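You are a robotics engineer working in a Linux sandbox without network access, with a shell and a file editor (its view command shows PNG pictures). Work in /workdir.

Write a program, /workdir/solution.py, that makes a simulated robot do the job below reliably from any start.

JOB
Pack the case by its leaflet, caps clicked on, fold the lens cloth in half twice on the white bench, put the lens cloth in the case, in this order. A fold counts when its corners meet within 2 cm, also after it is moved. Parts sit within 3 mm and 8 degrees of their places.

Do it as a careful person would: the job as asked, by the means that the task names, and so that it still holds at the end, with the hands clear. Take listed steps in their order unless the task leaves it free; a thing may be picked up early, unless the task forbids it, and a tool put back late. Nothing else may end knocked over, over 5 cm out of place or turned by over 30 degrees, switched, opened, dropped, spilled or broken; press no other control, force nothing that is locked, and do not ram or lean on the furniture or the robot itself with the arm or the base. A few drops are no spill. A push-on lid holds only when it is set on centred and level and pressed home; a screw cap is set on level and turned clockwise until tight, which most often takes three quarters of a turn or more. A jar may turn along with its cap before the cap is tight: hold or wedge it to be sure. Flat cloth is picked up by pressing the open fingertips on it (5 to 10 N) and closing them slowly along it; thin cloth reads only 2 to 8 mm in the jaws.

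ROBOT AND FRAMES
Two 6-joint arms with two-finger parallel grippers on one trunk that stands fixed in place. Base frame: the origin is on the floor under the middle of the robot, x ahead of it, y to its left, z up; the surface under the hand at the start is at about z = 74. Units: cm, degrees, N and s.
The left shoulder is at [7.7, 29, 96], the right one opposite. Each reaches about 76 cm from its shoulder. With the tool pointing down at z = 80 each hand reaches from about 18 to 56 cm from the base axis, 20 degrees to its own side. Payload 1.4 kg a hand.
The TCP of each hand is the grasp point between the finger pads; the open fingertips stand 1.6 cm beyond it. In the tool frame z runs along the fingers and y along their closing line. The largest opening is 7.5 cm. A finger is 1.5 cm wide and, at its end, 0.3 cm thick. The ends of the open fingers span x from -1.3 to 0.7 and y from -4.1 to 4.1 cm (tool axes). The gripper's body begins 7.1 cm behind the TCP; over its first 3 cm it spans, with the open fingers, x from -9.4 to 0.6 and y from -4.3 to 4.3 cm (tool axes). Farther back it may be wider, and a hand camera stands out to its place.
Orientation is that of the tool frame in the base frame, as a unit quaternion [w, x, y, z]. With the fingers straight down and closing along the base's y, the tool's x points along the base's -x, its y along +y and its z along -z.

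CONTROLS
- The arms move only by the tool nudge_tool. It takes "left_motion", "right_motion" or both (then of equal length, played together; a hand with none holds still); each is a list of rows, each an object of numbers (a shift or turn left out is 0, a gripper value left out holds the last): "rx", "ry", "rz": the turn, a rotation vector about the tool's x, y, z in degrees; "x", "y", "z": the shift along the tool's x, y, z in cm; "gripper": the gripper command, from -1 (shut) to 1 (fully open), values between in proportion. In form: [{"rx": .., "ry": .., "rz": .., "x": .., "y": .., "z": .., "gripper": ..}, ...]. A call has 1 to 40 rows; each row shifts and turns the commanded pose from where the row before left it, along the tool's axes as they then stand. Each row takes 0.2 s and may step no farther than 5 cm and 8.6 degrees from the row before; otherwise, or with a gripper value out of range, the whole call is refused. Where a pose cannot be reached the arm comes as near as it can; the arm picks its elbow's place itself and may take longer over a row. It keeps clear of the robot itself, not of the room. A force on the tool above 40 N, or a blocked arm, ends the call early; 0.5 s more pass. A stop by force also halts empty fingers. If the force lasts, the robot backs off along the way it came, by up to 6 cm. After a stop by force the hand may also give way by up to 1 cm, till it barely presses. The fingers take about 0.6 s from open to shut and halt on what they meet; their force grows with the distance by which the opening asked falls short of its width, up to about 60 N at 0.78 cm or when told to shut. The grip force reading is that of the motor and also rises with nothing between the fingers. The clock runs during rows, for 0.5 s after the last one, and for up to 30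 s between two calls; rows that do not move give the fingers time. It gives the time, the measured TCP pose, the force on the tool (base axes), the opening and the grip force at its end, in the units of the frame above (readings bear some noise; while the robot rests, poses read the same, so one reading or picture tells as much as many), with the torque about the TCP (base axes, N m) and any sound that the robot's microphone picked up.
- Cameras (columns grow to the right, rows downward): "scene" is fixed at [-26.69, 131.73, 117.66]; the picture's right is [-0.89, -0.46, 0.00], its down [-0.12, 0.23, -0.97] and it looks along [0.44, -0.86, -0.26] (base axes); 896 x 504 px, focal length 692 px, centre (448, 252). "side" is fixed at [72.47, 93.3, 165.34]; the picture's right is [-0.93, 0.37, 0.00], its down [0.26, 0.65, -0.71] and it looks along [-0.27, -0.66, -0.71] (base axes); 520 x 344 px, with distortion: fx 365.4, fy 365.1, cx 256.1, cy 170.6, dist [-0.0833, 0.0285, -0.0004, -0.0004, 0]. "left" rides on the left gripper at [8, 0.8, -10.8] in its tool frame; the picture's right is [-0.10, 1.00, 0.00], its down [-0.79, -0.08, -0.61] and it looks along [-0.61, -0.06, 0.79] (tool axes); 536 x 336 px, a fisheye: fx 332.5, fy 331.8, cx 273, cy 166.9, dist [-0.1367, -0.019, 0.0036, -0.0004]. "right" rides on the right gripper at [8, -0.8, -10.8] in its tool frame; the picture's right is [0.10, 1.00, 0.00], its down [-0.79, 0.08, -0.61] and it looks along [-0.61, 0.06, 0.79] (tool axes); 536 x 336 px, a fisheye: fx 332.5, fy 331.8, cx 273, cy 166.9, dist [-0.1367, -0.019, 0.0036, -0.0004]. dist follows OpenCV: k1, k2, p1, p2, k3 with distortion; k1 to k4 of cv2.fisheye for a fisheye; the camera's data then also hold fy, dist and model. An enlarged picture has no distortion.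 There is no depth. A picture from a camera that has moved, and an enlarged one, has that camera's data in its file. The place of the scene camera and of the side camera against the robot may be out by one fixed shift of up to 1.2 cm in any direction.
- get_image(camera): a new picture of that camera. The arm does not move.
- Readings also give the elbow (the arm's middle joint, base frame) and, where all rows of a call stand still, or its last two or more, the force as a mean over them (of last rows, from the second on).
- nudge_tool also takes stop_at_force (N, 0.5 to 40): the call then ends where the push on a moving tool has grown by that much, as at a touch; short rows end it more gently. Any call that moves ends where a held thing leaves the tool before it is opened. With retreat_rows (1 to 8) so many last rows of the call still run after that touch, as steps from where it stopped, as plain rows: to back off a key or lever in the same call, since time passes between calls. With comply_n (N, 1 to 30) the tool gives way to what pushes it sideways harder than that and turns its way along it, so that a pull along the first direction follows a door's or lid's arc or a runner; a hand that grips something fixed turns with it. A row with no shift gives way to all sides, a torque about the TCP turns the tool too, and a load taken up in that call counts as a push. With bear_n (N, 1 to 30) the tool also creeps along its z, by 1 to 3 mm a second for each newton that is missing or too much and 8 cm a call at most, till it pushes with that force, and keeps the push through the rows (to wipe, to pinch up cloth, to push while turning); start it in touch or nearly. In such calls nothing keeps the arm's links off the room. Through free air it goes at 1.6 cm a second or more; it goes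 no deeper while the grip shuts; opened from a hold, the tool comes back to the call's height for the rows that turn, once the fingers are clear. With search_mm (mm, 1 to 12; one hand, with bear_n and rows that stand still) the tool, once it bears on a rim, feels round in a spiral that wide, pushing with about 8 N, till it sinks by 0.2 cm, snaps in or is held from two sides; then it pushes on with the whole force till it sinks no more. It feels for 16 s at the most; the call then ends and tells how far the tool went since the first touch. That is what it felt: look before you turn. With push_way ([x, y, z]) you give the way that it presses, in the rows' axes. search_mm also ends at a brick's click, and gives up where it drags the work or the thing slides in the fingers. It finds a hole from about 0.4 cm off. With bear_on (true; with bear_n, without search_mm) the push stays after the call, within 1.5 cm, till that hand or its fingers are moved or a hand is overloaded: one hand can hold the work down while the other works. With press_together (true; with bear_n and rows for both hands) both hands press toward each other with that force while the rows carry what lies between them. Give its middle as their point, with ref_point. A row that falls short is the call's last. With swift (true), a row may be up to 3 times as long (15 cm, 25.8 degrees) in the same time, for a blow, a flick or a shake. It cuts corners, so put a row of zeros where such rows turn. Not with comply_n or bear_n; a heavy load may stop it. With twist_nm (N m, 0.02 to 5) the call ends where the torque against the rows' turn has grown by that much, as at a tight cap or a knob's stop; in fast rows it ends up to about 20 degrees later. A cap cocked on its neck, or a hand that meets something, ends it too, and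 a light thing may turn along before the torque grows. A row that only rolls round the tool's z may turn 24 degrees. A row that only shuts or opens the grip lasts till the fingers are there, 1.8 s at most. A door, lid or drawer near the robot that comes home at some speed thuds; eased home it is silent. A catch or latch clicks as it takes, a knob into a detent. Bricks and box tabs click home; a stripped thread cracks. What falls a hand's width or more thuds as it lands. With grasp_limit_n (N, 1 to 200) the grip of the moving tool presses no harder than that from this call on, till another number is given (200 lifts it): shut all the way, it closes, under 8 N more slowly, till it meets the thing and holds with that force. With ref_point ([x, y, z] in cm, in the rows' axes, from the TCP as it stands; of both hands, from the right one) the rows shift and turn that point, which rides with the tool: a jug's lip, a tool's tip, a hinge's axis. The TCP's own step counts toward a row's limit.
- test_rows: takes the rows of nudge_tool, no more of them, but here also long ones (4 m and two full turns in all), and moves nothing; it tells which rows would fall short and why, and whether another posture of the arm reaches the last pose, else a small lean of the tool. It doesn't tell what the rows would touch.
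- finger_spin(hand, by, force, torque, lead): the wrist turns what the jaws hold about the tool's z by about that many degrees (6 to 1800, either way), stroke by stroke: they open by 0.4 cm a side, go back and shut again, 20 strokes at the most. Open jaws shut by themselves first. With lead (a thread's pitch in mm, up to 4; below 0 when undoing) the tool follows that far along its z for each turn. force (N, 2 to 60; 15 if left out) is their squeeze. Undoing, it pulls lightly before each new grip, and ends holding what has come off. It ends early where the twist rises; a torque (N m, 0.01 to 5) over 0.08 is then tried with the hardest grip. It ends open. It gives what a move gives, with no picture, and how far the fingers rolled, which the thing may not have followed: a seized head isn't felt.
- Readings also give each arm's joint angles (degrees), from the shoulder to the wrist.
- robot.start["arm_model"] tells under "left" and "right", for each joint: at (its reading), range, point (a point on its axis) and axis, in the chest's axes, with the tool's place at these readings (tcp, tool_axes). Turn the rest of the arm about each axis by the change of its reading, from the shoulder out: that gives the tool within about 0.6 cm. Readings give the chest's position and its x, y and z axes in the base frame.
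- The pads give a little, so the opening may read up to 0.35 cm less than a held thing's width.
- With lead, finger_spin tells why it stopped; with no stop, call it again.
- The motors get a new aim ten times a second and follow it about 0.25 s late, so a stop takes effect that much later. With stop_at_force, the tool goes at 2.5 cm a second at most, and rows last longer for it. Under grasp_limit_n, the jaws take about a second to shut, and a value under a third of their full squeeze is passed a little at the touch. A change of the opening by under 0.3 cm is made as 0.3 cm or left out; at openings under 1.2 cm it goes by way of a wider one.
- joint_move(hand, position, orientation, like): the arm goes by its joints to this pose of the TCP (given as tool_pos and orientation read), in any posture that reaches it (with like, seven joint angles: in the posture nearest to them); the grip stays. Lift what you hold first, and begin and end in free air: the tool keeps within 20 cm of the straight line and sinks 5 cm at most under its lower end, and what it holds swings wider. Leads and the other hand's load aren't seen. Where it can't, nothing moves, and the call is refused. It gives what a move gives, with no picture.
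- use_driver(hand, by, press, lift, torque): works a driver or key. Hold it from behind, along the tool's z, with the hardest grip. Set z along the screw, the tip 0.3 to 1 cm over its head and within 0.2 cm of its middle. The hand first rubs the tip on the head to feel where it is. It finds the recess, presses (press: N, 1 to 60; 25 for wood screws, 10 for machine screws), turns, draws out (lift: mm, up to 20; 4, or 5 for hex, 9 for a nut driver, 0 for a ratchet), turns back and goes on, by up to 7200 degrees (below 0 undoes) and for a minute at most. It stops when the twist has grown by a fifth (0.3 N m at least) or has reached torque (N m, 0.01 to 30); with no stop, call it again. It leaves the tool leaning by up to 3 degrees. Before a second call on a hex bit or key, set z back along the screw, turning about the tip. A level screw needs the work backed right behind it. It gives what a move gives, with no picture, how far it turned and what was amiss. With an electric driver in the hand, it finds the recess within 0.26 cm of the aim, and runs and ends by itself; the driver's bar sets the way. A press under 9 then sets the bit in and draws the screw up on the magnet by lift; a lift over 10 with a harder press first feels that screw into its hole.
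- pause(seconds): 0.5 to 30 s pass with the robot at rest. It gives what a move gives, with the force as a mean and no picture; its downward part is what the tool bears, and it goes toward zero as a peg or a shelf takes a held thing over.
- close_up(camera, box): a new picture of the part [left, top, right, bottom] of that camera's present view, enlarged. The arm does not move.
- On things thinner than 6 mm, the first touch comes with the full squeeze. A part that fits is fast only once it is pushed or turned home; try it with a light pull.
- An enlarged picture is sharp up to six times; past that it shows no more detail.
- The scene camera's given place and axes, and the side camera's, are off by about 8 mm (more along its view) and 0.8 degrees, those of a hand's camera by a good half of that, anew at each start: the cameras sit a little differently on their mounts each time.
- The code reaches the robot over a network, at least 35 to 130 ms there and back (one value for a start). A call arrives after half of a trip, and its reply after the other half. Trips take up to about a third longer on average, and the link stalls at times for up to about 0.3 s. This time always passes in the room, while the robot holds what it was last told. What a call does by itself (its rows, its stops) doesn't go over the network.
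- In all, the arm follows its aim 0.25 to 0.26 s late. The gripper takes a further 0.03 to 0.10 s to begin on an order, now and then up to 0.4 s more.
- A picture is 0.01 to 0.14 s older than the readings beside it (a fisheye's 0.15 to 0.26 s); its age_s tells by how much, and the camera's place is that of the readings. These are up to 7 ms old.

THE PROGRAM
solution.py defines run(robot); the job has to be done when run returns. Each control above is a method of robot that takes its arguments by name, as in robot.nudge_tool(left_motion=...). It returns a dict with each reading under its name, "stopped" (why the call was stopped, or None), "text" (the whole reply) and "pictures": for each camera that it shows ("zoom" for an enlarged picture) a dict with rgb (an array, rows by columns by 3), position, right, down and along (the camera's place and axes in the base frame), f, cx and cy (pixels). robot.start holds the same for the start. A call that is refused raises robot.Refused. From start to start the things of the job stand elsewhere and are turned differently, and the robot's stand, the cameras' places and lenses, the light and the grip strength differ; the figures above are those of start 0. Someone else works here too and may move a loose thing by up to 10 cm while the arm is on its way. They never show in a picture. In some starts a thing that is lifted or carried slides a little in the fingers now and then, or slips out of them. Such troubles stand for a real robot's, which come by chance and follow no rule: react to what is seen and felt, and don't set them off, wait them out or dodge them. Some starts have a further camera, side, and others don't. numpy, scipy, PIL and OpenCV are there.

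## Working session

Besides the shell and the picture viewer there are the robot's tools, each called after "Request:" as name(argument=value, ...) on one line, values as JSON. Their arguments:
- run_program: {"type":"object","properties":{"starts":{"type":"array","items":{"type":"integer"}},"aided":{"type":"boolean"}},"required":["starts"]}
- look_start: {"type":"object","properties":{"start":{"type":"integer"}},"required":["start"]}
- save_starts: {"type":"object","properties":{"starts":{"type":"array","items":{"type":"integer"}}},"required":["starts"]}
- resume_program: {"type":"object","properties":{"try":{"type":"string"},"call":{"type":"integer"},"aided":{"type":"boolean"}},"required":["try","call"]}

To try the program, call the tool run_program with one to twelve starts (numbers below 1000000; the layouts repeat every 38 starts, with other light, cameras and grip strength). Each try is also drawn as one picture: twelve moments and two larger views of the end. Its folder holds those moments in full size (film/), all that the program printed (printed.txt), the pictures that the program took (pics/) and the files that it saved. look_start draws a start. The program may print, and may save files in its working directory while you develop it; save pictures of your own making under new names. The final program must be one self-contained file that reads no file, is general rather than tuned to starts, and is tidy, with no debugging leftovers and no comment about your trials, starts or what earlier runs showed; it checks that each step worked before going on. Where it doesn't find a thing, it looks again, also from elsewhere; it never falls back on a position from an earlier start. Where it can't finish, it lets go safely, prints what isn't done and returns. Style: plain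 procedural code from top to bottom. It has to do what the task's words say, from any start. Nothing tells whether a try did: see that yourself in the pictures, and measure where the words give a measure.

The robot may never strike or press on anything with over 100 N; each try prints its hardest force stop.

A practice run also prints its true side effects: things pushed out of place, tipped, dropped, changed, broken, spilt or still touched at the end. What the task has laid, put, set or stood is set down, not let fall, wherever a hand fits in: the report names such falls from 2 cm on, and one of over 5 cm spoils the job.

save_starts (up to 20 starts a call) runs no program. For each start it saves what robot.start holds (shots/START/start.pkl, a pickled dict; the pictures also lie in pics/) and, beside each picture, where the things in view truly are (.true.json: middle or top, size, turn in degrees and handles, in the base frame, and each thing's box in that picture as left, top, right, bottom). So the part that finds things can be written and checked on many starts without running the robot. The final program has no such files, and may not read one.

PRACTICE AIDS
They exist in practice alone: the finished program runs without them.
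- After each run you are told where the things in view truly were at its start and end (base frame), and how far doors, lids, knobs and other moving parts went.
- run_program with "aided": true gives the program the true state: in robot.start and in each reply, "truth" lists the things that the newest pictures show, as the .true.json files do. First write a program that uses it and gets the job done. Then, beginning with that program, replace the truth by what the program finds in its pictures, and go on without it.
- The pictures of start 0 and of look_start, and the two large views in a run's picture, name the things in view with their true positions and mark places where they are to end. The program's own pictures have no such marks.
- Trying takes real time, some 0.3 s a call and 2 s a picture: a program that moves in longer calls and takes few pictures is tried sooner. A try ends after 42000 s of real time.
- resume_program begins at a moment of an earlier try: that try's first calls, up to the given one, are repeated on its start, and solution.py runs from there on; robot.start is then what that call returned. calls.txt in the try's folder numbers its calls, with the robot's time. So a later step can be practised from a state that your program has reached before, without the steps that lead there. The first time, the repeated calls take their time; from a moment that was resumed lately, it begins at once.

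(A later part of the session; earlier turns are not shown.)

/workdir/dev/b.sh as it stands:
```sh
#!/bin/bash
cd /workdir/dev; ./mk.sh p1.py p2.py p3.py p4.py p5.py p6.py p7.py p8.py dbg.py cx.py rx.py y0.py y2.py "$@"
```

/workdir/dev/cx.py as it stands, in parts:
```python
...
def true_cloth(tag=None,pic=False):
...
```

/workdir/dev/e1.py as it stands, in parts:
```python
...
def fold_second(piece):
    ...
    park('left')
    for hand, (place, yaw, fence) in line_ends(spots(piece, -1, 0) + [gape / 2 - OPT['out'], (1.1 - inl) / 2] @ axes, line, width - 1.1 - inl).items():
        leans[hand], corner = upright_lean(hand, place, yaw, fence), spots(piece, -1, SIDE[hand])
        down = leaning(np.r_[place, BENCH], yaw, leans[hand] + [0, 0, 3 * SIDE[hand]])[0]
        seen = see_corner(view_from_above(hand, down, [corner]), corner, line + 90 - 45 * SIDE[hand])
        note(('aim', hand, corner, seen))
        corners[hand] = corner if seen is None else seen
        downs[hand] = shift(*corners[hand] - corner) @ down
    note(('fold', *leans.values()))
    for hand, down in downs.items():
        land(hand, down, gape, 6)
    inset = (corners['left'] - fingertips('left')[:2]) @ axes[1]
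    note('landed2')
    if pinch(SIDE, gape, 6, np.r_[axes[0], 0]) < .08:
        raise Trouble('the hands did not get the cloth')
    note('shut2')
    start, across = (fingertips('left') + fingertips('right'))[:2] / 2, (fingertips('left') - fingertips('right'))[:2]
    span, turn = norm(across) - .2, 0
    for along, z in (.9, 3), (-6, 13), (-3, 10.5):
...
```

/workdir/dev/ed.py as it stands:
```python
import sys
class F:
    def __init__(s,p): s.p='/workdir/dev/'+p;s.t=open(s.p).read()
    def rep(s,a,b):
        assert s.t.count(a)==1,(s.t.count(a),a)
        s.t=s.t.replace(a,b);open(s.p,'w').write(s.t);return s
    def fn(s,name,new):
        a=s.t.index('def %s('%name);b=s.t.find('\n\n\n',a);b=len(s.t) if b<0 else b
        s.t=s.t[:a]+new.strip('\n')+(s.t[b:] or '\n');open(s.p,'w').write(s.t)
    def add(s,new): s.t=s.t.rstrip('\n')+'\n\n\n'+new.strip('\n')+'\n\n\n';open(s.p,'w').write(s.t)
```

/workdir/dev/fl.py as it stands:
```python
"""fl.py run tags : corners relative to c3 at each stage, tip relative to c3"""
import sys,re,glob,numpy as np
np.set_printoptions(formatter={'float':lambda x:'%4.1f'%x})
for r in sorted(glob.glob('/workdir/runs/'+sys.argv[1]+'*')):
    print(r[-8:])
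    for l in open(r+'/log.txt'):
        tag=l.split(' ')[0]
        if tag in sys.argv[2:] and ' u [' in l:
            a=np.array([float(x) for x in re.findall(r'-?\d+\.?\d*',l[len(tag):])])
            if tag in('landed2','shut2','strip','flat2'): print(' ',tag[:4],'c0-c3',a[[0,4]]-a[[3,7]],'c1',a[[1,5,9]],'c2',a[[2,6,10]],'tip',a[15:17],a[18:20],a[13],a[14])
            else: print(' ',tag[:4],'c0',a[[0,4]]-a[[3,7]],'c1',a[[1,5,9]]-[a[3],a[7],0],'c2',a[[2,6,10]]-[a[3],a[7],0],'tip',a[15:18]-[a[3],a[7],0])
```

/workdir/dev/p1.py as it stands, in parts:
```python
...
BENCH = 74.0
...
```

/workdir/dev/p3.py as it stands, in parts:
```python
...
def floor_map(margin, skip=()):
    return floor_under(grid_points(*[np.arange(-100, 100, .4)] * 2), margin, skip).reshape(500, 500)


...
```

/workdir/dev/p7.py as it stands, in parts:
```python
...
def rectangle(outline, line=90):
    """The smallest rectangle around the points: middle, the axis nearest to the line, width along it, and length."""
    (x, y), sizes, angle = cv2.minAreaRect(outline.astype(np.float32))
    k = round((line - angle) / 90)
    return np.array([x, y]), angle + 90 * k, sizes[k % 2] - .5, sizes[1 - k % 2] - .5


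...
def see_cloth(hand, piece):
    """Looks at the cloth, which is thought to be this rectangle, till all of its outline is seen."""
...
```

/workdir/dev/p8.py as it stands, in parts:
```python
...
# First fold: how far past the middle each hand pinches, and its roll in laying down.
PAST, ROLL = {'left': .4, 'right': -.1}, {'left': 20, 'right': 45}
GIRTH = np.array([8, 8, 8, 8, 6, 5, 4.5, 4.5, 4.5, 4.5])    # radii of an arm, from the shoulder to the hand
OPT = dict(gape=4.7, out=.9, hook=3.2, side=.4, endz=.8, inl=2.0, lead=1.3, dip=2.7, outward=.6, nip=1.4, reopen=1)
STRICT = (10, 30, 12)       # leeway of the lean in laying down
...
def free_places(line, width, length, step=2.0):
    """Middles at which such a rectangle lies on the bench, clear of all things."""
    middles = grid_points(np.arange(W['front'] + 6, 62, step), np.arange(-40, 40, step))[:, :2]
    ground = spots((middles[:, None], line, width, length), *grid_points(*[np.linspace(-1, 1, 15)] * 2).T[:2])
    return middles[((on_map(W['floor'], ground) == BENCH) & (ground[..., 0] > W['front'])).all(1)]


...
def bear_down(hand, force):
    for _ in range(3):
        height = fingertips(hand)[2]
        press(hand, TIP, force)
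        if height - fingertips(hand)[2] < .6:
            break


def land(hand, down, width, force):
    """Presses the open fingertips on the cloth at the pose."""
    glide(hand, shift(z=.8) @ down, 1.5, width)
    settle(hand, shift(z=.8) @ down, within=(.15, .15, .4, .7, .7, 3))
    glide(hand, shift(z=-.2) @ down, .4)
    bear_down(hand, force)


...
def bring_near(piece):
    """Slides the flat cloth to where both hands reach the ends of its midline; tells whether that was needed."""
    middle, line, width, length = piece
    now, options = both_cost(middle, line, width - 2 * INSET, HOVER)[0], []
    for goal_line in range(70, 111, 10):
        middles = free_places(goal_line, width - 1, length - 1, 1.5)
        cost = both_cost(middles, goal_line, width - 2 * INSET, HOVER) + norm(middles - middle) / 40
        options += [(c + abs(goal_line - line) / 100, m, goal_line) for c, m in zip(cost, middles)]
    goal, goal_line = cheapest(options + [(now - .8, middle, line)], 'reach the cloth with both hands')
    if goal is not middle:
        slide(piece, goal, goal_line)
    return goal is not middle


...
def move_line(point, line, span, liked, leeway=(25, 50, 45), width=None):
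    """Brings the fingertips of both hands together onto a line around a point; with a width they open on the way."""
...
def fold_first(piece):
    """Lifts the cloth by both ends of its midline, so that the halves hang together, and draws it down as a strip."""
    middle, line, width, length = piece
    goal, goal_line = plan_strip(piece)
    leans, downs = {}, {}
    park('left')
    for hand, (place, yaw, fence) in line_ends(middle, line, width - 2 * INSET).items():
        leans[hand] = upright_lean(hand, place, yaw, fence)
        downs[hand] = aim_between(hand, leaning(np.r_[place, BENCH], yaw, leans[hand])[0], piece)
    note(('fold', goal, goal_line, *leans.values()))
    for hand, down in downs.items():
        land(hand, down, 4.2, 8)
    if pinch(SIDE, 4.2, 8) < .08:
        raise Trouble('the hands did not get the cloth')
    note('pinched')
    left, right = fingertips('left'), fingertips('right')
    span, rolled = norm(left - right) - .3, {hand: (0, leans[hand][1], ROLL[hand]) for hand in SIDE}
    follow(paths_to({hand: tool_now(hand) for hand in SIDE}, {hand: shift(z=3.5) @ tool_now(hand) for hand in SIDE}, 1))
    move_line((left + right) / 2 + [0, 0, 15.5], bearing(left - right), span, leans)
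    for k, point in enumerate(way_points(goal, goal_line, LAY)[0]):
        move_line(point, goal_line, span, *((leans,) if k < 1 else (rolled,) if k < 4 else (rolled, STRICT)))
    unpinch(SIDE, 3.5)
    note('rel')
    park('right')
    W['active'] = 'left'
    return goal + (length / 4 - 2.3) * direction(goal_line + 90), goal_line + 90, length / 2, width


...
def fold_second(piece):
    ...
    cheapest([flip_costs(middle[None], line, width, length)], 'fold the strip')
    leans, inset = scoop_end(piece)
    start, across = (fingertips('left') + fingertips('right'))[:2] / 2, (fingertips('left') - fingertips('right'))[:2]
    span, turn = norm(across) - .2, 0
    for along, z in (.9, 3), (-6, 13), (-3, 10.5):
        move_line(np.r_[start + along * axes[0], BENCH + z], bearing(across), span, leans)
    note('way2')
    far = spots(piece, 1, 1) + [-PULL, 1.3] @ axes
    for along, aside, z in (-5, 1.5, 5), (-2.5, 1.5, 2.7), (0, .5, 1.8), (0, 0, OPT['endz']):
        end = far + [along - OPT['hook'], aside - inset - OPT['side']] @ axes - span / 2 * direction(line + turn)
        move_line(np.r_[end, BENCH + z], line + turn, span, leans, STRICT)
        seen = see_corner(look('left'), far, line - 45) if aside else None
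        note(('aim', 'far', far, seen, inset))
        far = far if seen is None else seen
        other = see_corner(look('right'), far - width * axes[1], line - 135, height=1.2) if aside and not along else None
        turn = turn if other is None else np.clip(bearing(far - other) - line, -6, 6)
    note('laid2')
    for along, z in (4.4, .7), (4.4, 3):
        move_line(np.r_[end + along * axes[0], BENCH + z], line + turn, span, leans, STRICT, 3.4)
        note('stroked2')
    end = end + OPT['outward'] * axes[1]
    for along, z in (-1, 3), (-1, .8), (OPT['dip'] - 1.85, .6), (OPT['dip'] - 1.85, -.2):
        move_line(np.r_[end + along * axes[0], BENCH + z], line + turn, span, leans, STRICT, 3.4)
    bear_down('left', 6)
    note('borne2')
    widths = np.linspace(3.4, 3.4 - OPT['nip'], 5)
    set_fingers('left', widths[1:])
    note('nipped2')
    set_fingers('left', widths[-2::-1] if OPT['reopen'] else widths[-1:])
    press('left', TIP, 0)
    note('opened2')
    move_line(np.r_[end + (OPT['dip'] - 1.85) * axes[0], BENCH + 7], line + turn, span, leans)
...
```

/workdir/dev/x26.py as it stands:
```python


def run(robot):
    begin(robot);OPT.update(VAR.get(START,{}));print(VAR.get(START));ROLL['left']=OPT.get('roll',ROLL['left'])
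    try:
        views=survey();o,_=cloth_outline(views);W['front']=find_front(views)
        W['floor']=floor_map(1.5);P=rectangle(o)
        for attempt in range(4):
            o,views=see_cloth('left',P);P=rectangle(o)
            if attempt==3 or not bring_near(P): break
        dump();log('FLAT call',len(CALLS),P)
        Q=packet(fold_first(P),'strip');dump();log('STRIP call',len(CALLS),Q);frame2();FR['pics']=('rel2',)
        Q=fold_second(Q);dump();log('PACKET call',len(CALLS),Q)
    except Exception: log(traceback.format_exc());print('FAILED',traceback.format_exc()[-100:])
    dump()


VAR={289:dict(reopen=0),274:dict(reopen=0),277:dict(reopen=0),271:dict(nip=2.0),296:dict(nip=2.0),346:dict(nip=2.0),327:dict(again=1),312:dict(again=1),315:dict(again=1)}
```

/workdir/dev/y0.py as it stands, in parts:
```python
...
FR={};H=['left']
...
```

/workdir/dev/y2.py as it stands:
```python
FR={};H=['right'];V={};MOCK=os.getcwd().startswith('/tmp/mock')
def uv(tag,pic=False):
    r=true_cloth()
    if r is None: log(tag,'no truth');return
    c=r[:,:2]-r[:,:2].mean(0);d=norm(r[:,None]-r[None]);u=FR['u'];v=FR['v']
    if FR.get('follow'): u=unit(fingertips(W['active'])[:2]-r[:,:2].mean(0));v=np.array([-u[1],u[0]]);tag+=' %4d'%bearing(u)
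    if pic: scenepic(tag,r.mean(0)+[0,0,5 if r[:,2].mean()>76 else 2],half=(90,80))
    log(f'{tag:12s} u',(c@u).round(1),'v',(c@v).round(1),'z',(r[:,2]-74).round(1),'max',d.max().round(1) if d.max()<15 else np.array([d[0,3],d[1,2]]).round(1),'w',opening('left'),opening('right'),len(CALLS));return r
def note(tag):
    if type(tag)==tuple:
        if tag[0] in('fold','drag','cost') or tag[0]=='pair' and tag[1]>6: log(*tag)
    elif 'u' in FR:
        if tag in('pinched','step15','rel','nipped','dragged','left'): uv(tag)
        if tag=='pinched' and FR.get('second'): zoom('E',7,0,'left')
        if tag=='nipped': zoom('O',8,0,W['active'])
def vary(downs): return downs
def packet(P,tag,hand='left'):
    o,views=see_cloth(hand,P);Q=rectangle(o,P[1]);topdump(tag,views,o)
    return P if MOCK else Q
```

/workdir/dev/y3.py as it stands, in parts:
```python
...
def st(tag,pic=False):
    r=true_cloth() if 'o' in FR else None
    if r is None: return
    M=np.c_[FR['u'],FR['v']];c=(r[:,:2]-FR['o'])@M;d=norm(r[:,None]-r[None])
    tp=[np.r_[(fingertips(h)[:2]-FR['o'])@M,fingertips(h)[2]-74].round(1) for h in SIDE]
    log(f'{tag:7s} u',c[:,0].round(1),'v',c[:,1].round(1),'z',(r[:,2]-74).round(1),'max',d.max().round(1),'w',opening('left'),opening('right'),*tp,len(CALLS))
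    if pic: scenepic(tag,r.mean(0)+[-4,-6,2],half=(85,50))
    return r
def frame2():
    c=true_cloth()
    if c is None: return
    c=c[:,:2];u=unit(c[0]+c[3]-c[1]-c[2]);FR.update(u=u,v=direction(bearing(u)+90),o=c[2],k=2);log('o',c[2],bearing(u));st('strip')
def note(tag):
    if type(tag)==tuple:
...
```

```bash
cd /workdir; python3 dev/fl.py 071 laid2 stroked2 | awk '/start/{k=0} /stro/{k++; if(k%2==1) next} {print}'
```

```text
start195
  laid c0 [-0.1  2.1] c1 [-3.7  1.8  1.6] c2 [-3.7  1.6  1.5] tip [-3.9  0.6  0.9]
  stro c0 [-0.1  2.1] c1 [-0.1  1.7  0.4] c2 [-1.6  1.9  0.2] tip [ 0.6  0.6 -0.1]
  stro c0 [-0.1  2.1] c1 [-0.5  1.8  1.2] c2 [-1.7  1.9  0.6] tip [ 1.7  0.6  1.3]
start198
  laid c0 [ 0.0  2.1] c1 [-3.6  1.9  1.4] c2 [-3.5  1.6  1.2] tip [-3.4  0.5  0.8]
  stro c0 [-0.1  2.2] c1 [-0.1  2.5  0.3] c2 [-0.7  2.5  0.7] tip [ 0.5  0.6 -0.2]
  stro c0 [ 0.1  2.1] c1 [-0.4  2.8  0.9] c2 [-1.2  2.8  1.3] tip [ 2.1  0.8  1.1]
start201
  laid c0 [ 0.3  1.8] c1 [-3.8  1.6  1.3] c2 [-3.6  1.7  1.1] tip [-3.0  1.1  0.8]
  stro c0 [ 0.2  1.8] c1 [-0.8  1.9  0.3] c2 [-2.6  2.0  1.7] tip [ 1.3  0.7 -0.3]
  stro c0 [ 0.2  1.8] c1 [-1.1  2.0  1.0] c2 [-2.6  2.1  1.6] tip [ 2.5  0.8  1.2]
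start213
  laid c0 [ 0.1  1.8] c1 [-3.5  1.7  1.5] c2 [-3.4  1.5  1.9] tip [-3.8 -0.4  0.8]
  stro c0 [-0.5  1.8] c1 [-1.6  1.9  1.4] c2 [-1.3  1.1  0.5] tip [-0.1 -1.4 -0.2]
  stro c0 [-0.5  1.8] c1 [-1.3  2.0  1.5] c2 [-1.2  0.9  1.2] tip [ 1.4 -1.4  1.2]
start220
  laid c0 [-0.4  1.9] c1 [-4.2  1.6  1.4] c2 [-4.2  1.9  1.2] tip [-4.4  0.1  0.8]
  stro c0 [-0.3  2.1] c1 [-0.3  2.6  1.0] c2 [-1.9  2.9  0.6] tip [-0.1  0.3 -0.2]
  stro c0 [-0.4  2.1] c1 [-0.8  2.8  1.3] c2 [-2.2  2.9  0.7] tip [ 1.0  0.1  1.1]
start233
  laid c0 [-0.3  3.0] c1 [-4.8  2.3  1.7] c2 [-13.6 -9.7  1.5] tip [-5.3  1.7  0.6]
  stro c0 [-0.7  2.9] c1 [-2.8  2.8  0.2] c2 [-8.8 -10.7  0.8] tip [-2.0  1.0 -0.3]
  stro c0 [-0.7  3.0] c1 [-2.9  2.8  0.4] c2 [-8.9 -10.8  0.6] tip [-0.6  1.1  1.0]
start236
  laid c0 [ 0.7  0.8] c1 [-2.9  0.1  1.5] c2 [-3.0  0.4  1.3] tip [-3.0 -0.8  0.8]
  stro c0 [ 0.7  0.7] c1 [ 1.3  0.3  0.3] c2 [ 0.4  0.8  0.3] tip [ 1.1 -0.6 -0.1]
  stro c0 [ 0.6  0.8] c1 [ 0.9  0.3  1.2] c2 [-0.2  0.6  1.4] tip [ 2.3 -0.8  1.1]
start239
  laid c0 [ 1.2  0.5] c1 [-2.5 -0.4  3.6] c2 [-2.6  0.1  0.9] tip [-2.8 -1.2  0.6]
  stro c0 [ 1.1  0.5] c1 [ 2.0 -0.1  0.1] c2 [ 0.7  0.6  0.3] tip [ 1.6 -1.2 -0.1]
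  stro c0 [ 1.1  0.5] c1 [ 1.9  0.0  0.4] c2 [ 0.3  0.6  1.3] tip [ 3.1 -1.2  1.1]
start251
  laid c0 [ 0.8  0.1] c1 [-2.9 -1.7  2.2] c2 [-2.9 -0.2  1.2] tip [-3.6 -2.0  0.8]
  stro c0 [ 0.8  0.1] c1 [-0.4 -1.1  0.2] c2 [-0.4  0.6  0.5] tip [ 0.7 -1.7 -0.2]
  stro c0 [ 0.8  0.1] c1 [-0.3 -0.9  0.9] c2 [-0.6  0.7  1.3] tip [ 2.1 -1.8  1.4]
start258
  laid c0 [ 0.3  0.1] c1 [-3.2  0.0  1.6] c2 [-3.3  0.2  1.2] tip [-3.5 -1.1  0.8]
  stro c0 [ 0.3  0.2] c1 [ 0.1  0.9  0.3] c2 [-0.3  1.1  0.3] tip [ 0.5 -1.3 -0.2]
  stro c0 [ 0.3  0.1] c1 [-0.2  0.8  1.2] c2 [-0.8  1.1  1.5] tip [ 1.7 -1.3  1.1]
start270
  laid c0 [-0.3  1.9] c1 [-3.8  1.6  1.5] c2 [-3.9  1.6  1.1] tip [-4.9  0.4  0.8]
  stro c0 [-0.5  1.9] c1 [-1.7  0.8  0.8] c2 [-1.3  0.6  0.2] tip [-1.5  0.0 -0.1]
  stro c0 [-0.5  1.8] c1 [ 0.2  1.3  1.7] c2 [-0.3  0.9  1.0] tip [ 0.0  0.2  1.1]
start308
  laid c0 [ 0.2  1.4] c1 [-3.1  0.8  1.4] c2 [-3.1  1.0  1.1] tip [-3.8 -0.2  0.8]
  stro c0 [-0.2  1.5] c1 [ 0.2  1.7  1.0] c2 [-0.4  1.7  0.8] tip [-0.1 -0.9 -0.2]
  stro c0 [-0.1  1.5] c1 [-0.2  1.8  1.4] c2 [-1.0  1.6  1.6] tip [ 1.7 -0.9  1.0]
```

```bash
cd /workdir/dev; sed -n '/^def rectangle/,$p' p7.py
```

```text
def rectangle(outline, line=90):
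    """The smallest rectangle around the points: middle, the axis nearest to the line, width along it, and length."""
    (x, y), sizes, angle = cv2.minAreaRect(outline.astype(np.float32))
    k = round((line - angle) / 90)
    return np.array([x, y]), angle + 90 * k, sizes[k % 2] - .5, sizes[1 - k % 2] - .5


def spots(piece, ahead, across):
    """Points of a rectangle, by shares of its half length and half width."""
    middle, line, width, length = piece
    return (middle + np.multiply.outer(ahead, direction(line - 90)) * length / 2
            + np.multiply.outer(across, direction(line)) * width / 2)


def see_cloth(hand, piece):
    """Looks at the cloth, which is thought to be this rectangle, till all of its outline is seen."""
    views, need = [], np.ones(8)
    targets = spots(piece, [-1, -1, -1, 0, 1, 1, 1, 0], [-1, 0, 1, 1, 1, 0, -1, -1])
    for attempt in range(8):
        hand, T, worth = best_view([hand] if attempt < 4 else SIDE, np.c_[targets, np.full(len(need), BENCH)], need)
        use(hand)
        travel(hand, T, FULL_OPEN)
        views.append(look(hand))
        outline, unsure = cloth_outline(views)
        if len(unsure) < .01 * len(outline):
            return outline, views
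        need = need * (1 - .8 * worth)
        if len(unsure):
            unsure = unsure[::1 + len(unsure) // 8]
            targets = np.vstack([targets, unsure + 3 * unit(unsure - outline.mean(0))])
            need = np.r_[need / 3, np.ones(len(unsure))]
    raise Trouble('the cloth is not in plain sight')


def see_edge(view, start, along, inward):
    """How far inward of the stretch from start to start + along the view shows an edge of the cloth, or None."""
    across = np.arange(-3, 3.01, .05)
    places = start + np.linspace(0, 1, 15)[:, None, None] * along + across[:, None] * inward
    pixels = project(view, np.dstack([places, np.full(places.shape[:2], BENCH + .15)]))
    yellow, seen = yellowness(sample(view['image'], pixels)), usable(view, pixels)
    steps = np.where(seen[:, 12:] & seen[:, :-12], yellow[:, 12:] - yellow[:, :-12], 0)
    found = [np.average(across[6:-6], weights=np.maximum(s - .7 * s.max(), 0)) for s in steps if s.max() > .5]
    return np.median(found) if len(found) > 3 else None


def see_corner(view, place, course, leg=1.5, height=.15):
    """The corner of the cloth that lies near the place and points along the course, or None if it is hidden.

    It is the corner of the right angle that just holds the cloth's tip, over legs of the given length.
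    """
    steps = np.arange(-3 - leg, 4, .05)
    places = place + steps[:, None, None] * direction(course - 45) + steps[:, None] * direction(course + 45)
    pixels = project(view, np.dstack([places, np.full(places.shape[:2], BENCH + height)]))
    seen = usable(view, pixels)
    yellow = ((yellowness(sample(view['image'], pixels)) > .5) & seen).astype(np.uint8)
    cells = np.argwhere(cv2.morphologyEx(yellow, cv2.MORPH_OPEN, np.ones((5, 5))))
    if not len(cells):
        return None
    i, j = cells[cells.sum(1) > cells.sum(1).max() - leg / .05].max(0)
    plain = 10 < min(i, j) and max(i, j) < len(steps) - 6 and seen[norm(places - places[i, j]) < .7].all()
    return places[i, j] if plain else None
```

```bash
cd /workdir/dev; grep -h "^fold \[ *-\?[0-9]*\. " ../runs/071*/log.txt | sort | uniq -c; python3 - <<'E'
from ed import F
f=F('p8.py')
f.rep("for goal_line in range(70, 111, 10):\n        middles = free_places(goal_line, width - 1","for goal_line in range(70, 111, 10) if line > 45 else range(-20, 31, 10):\n        middles = free_places(goal_line, width - 1")
f.rep("(0, .5, 1.8), (0, 0, OPT['endz']):","(0, .5, 1.8), (OPT['over'], 0, 1.8), (0, 0, OPT['endz']):")
a=f.t.index("    for along, z in (4.4, .7), (4.4, 3):");b=f.t.index("    bear_down('left', 6)")
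f.rep(f.t[a:b],"""    for along, z in (4.4, .6), (4.4, -.4), (4.4, 2.5), (0, 2.5), (OPT['dip'] - 1.85, .9), (OPT['dip'] - 1.85, -.2):
        move_line(np.r_[end + along * axes[0], BENCH + z], line + turn, span, leans, STRICT, 3.4)
        if along == 4.4 and z != .6: note('stroked2')
""")
f.rep("outward=.6,","over=1.2,").rep("{'left': 20, 'right': 45}","{'left': 35, 'right': 45}").rep("gape=4.7","gape=5.3").rep("side=.4","side=.7").rep("hook=3.2","hook=3.3")
f.rep("        for hand, down in downs.items():\n            land(hand, down, gape","        note(('fold', *leans.values()))\n        for hand, down in downs.items():\n            land(hand, down, gape")
F('x26.py').rep("W['floor']=floor_map(1.5);P=rectangle(o)","W['floor']=floor_map(1.5);P=rectangle(o,OPT.get('axis',90))").rep("see_cloth('left',P);P=rectangle(o)","see_cloth('left',P);P=rectangle(o,OPT.get('axis',90))")
F('y3.py').rep("""    r=true_cloth() if 'o' in FR else None""","""    r=tc() if 'o' in FR else None""").rep("def frame2():\n    c=true_cloth()","def frame2():\n    c=tc()").rep("        c=true_cloth()\n        if c is None: return\n        U=","        c=tc()\n        if c is None: return\n        U=").rep("TR={}","TR={}\ndef tc():\n    c=true_cloth()\n    return c if c is None or OPT.get('axis',90) else c[[2,1,0,3]]")
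E
sed -i '/^VAR=/d' x26.py; cat >> x26.py <<'E'
VAR={k:dict(axis=0) for k in(0,403,388,391,385,410,460)}
E
./b.sh y3.py x26.py; for s in 23 8; do timeout 280 python3 mock.py $s | tail -3; grep -E "^(cost|fold|FLAT)" /tmp/mock/log.txt | cut -c1-150; done
```

```text
     12 fold [ 0. 35.  0.] [ 0. 35.  0.]
      1 fold [47.    5.37] 0 [ 0. 35.  0.] [ 0. 15.  0.]
Trouble: there is no way to look at the cloth

MOCK 23 done 47 calls 172 s sim 42 s real
cost reach the cloth with both hands 0.6
cost slide the cloth into reach -14.2
cost reach the cloth with both hands 0.6
cost slide the cloth into reach -14.2
cost reach the cloth with both hands 0.6
cost slide the cloth into reach -14.1
FLAT call 83 (array([50.66, 28.01]), -15.945396423339844, 27.967973709106445, 27.624570846557617)
cost lay down the folded cloth 2.0
cost look at the cloth 244.2
Trouble: there is no way to look at the cloth

MOCK 8 done 45 calls 146 s sim 43 s real
cost reach the cloth with both hands 0.6
cost slide the cloth into reach -17.8
cost reach the cloth with both hands 0.8
cost slide the cloth into reach -14.9
cost reach the cloth with both hands 0.8
cost slide the cloth into reach -14.8
FLAT call 79 (array([53.57, 32.8 ]), 9.743640899658203, 27.89999008178711, 27.491819381713867)
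cost lay down the folded cloth 2.8
cost look at the cloth 259.1
```

```bash
cd /workdir/dev; sed -i 's/c\[\[2,1,0,3\]\]/c[[3,0,1,2]]/' y3.py; ./b.sh y3.py x26.py; grep -c "3,0,1,2" ../solution.py
```

```text
1
```

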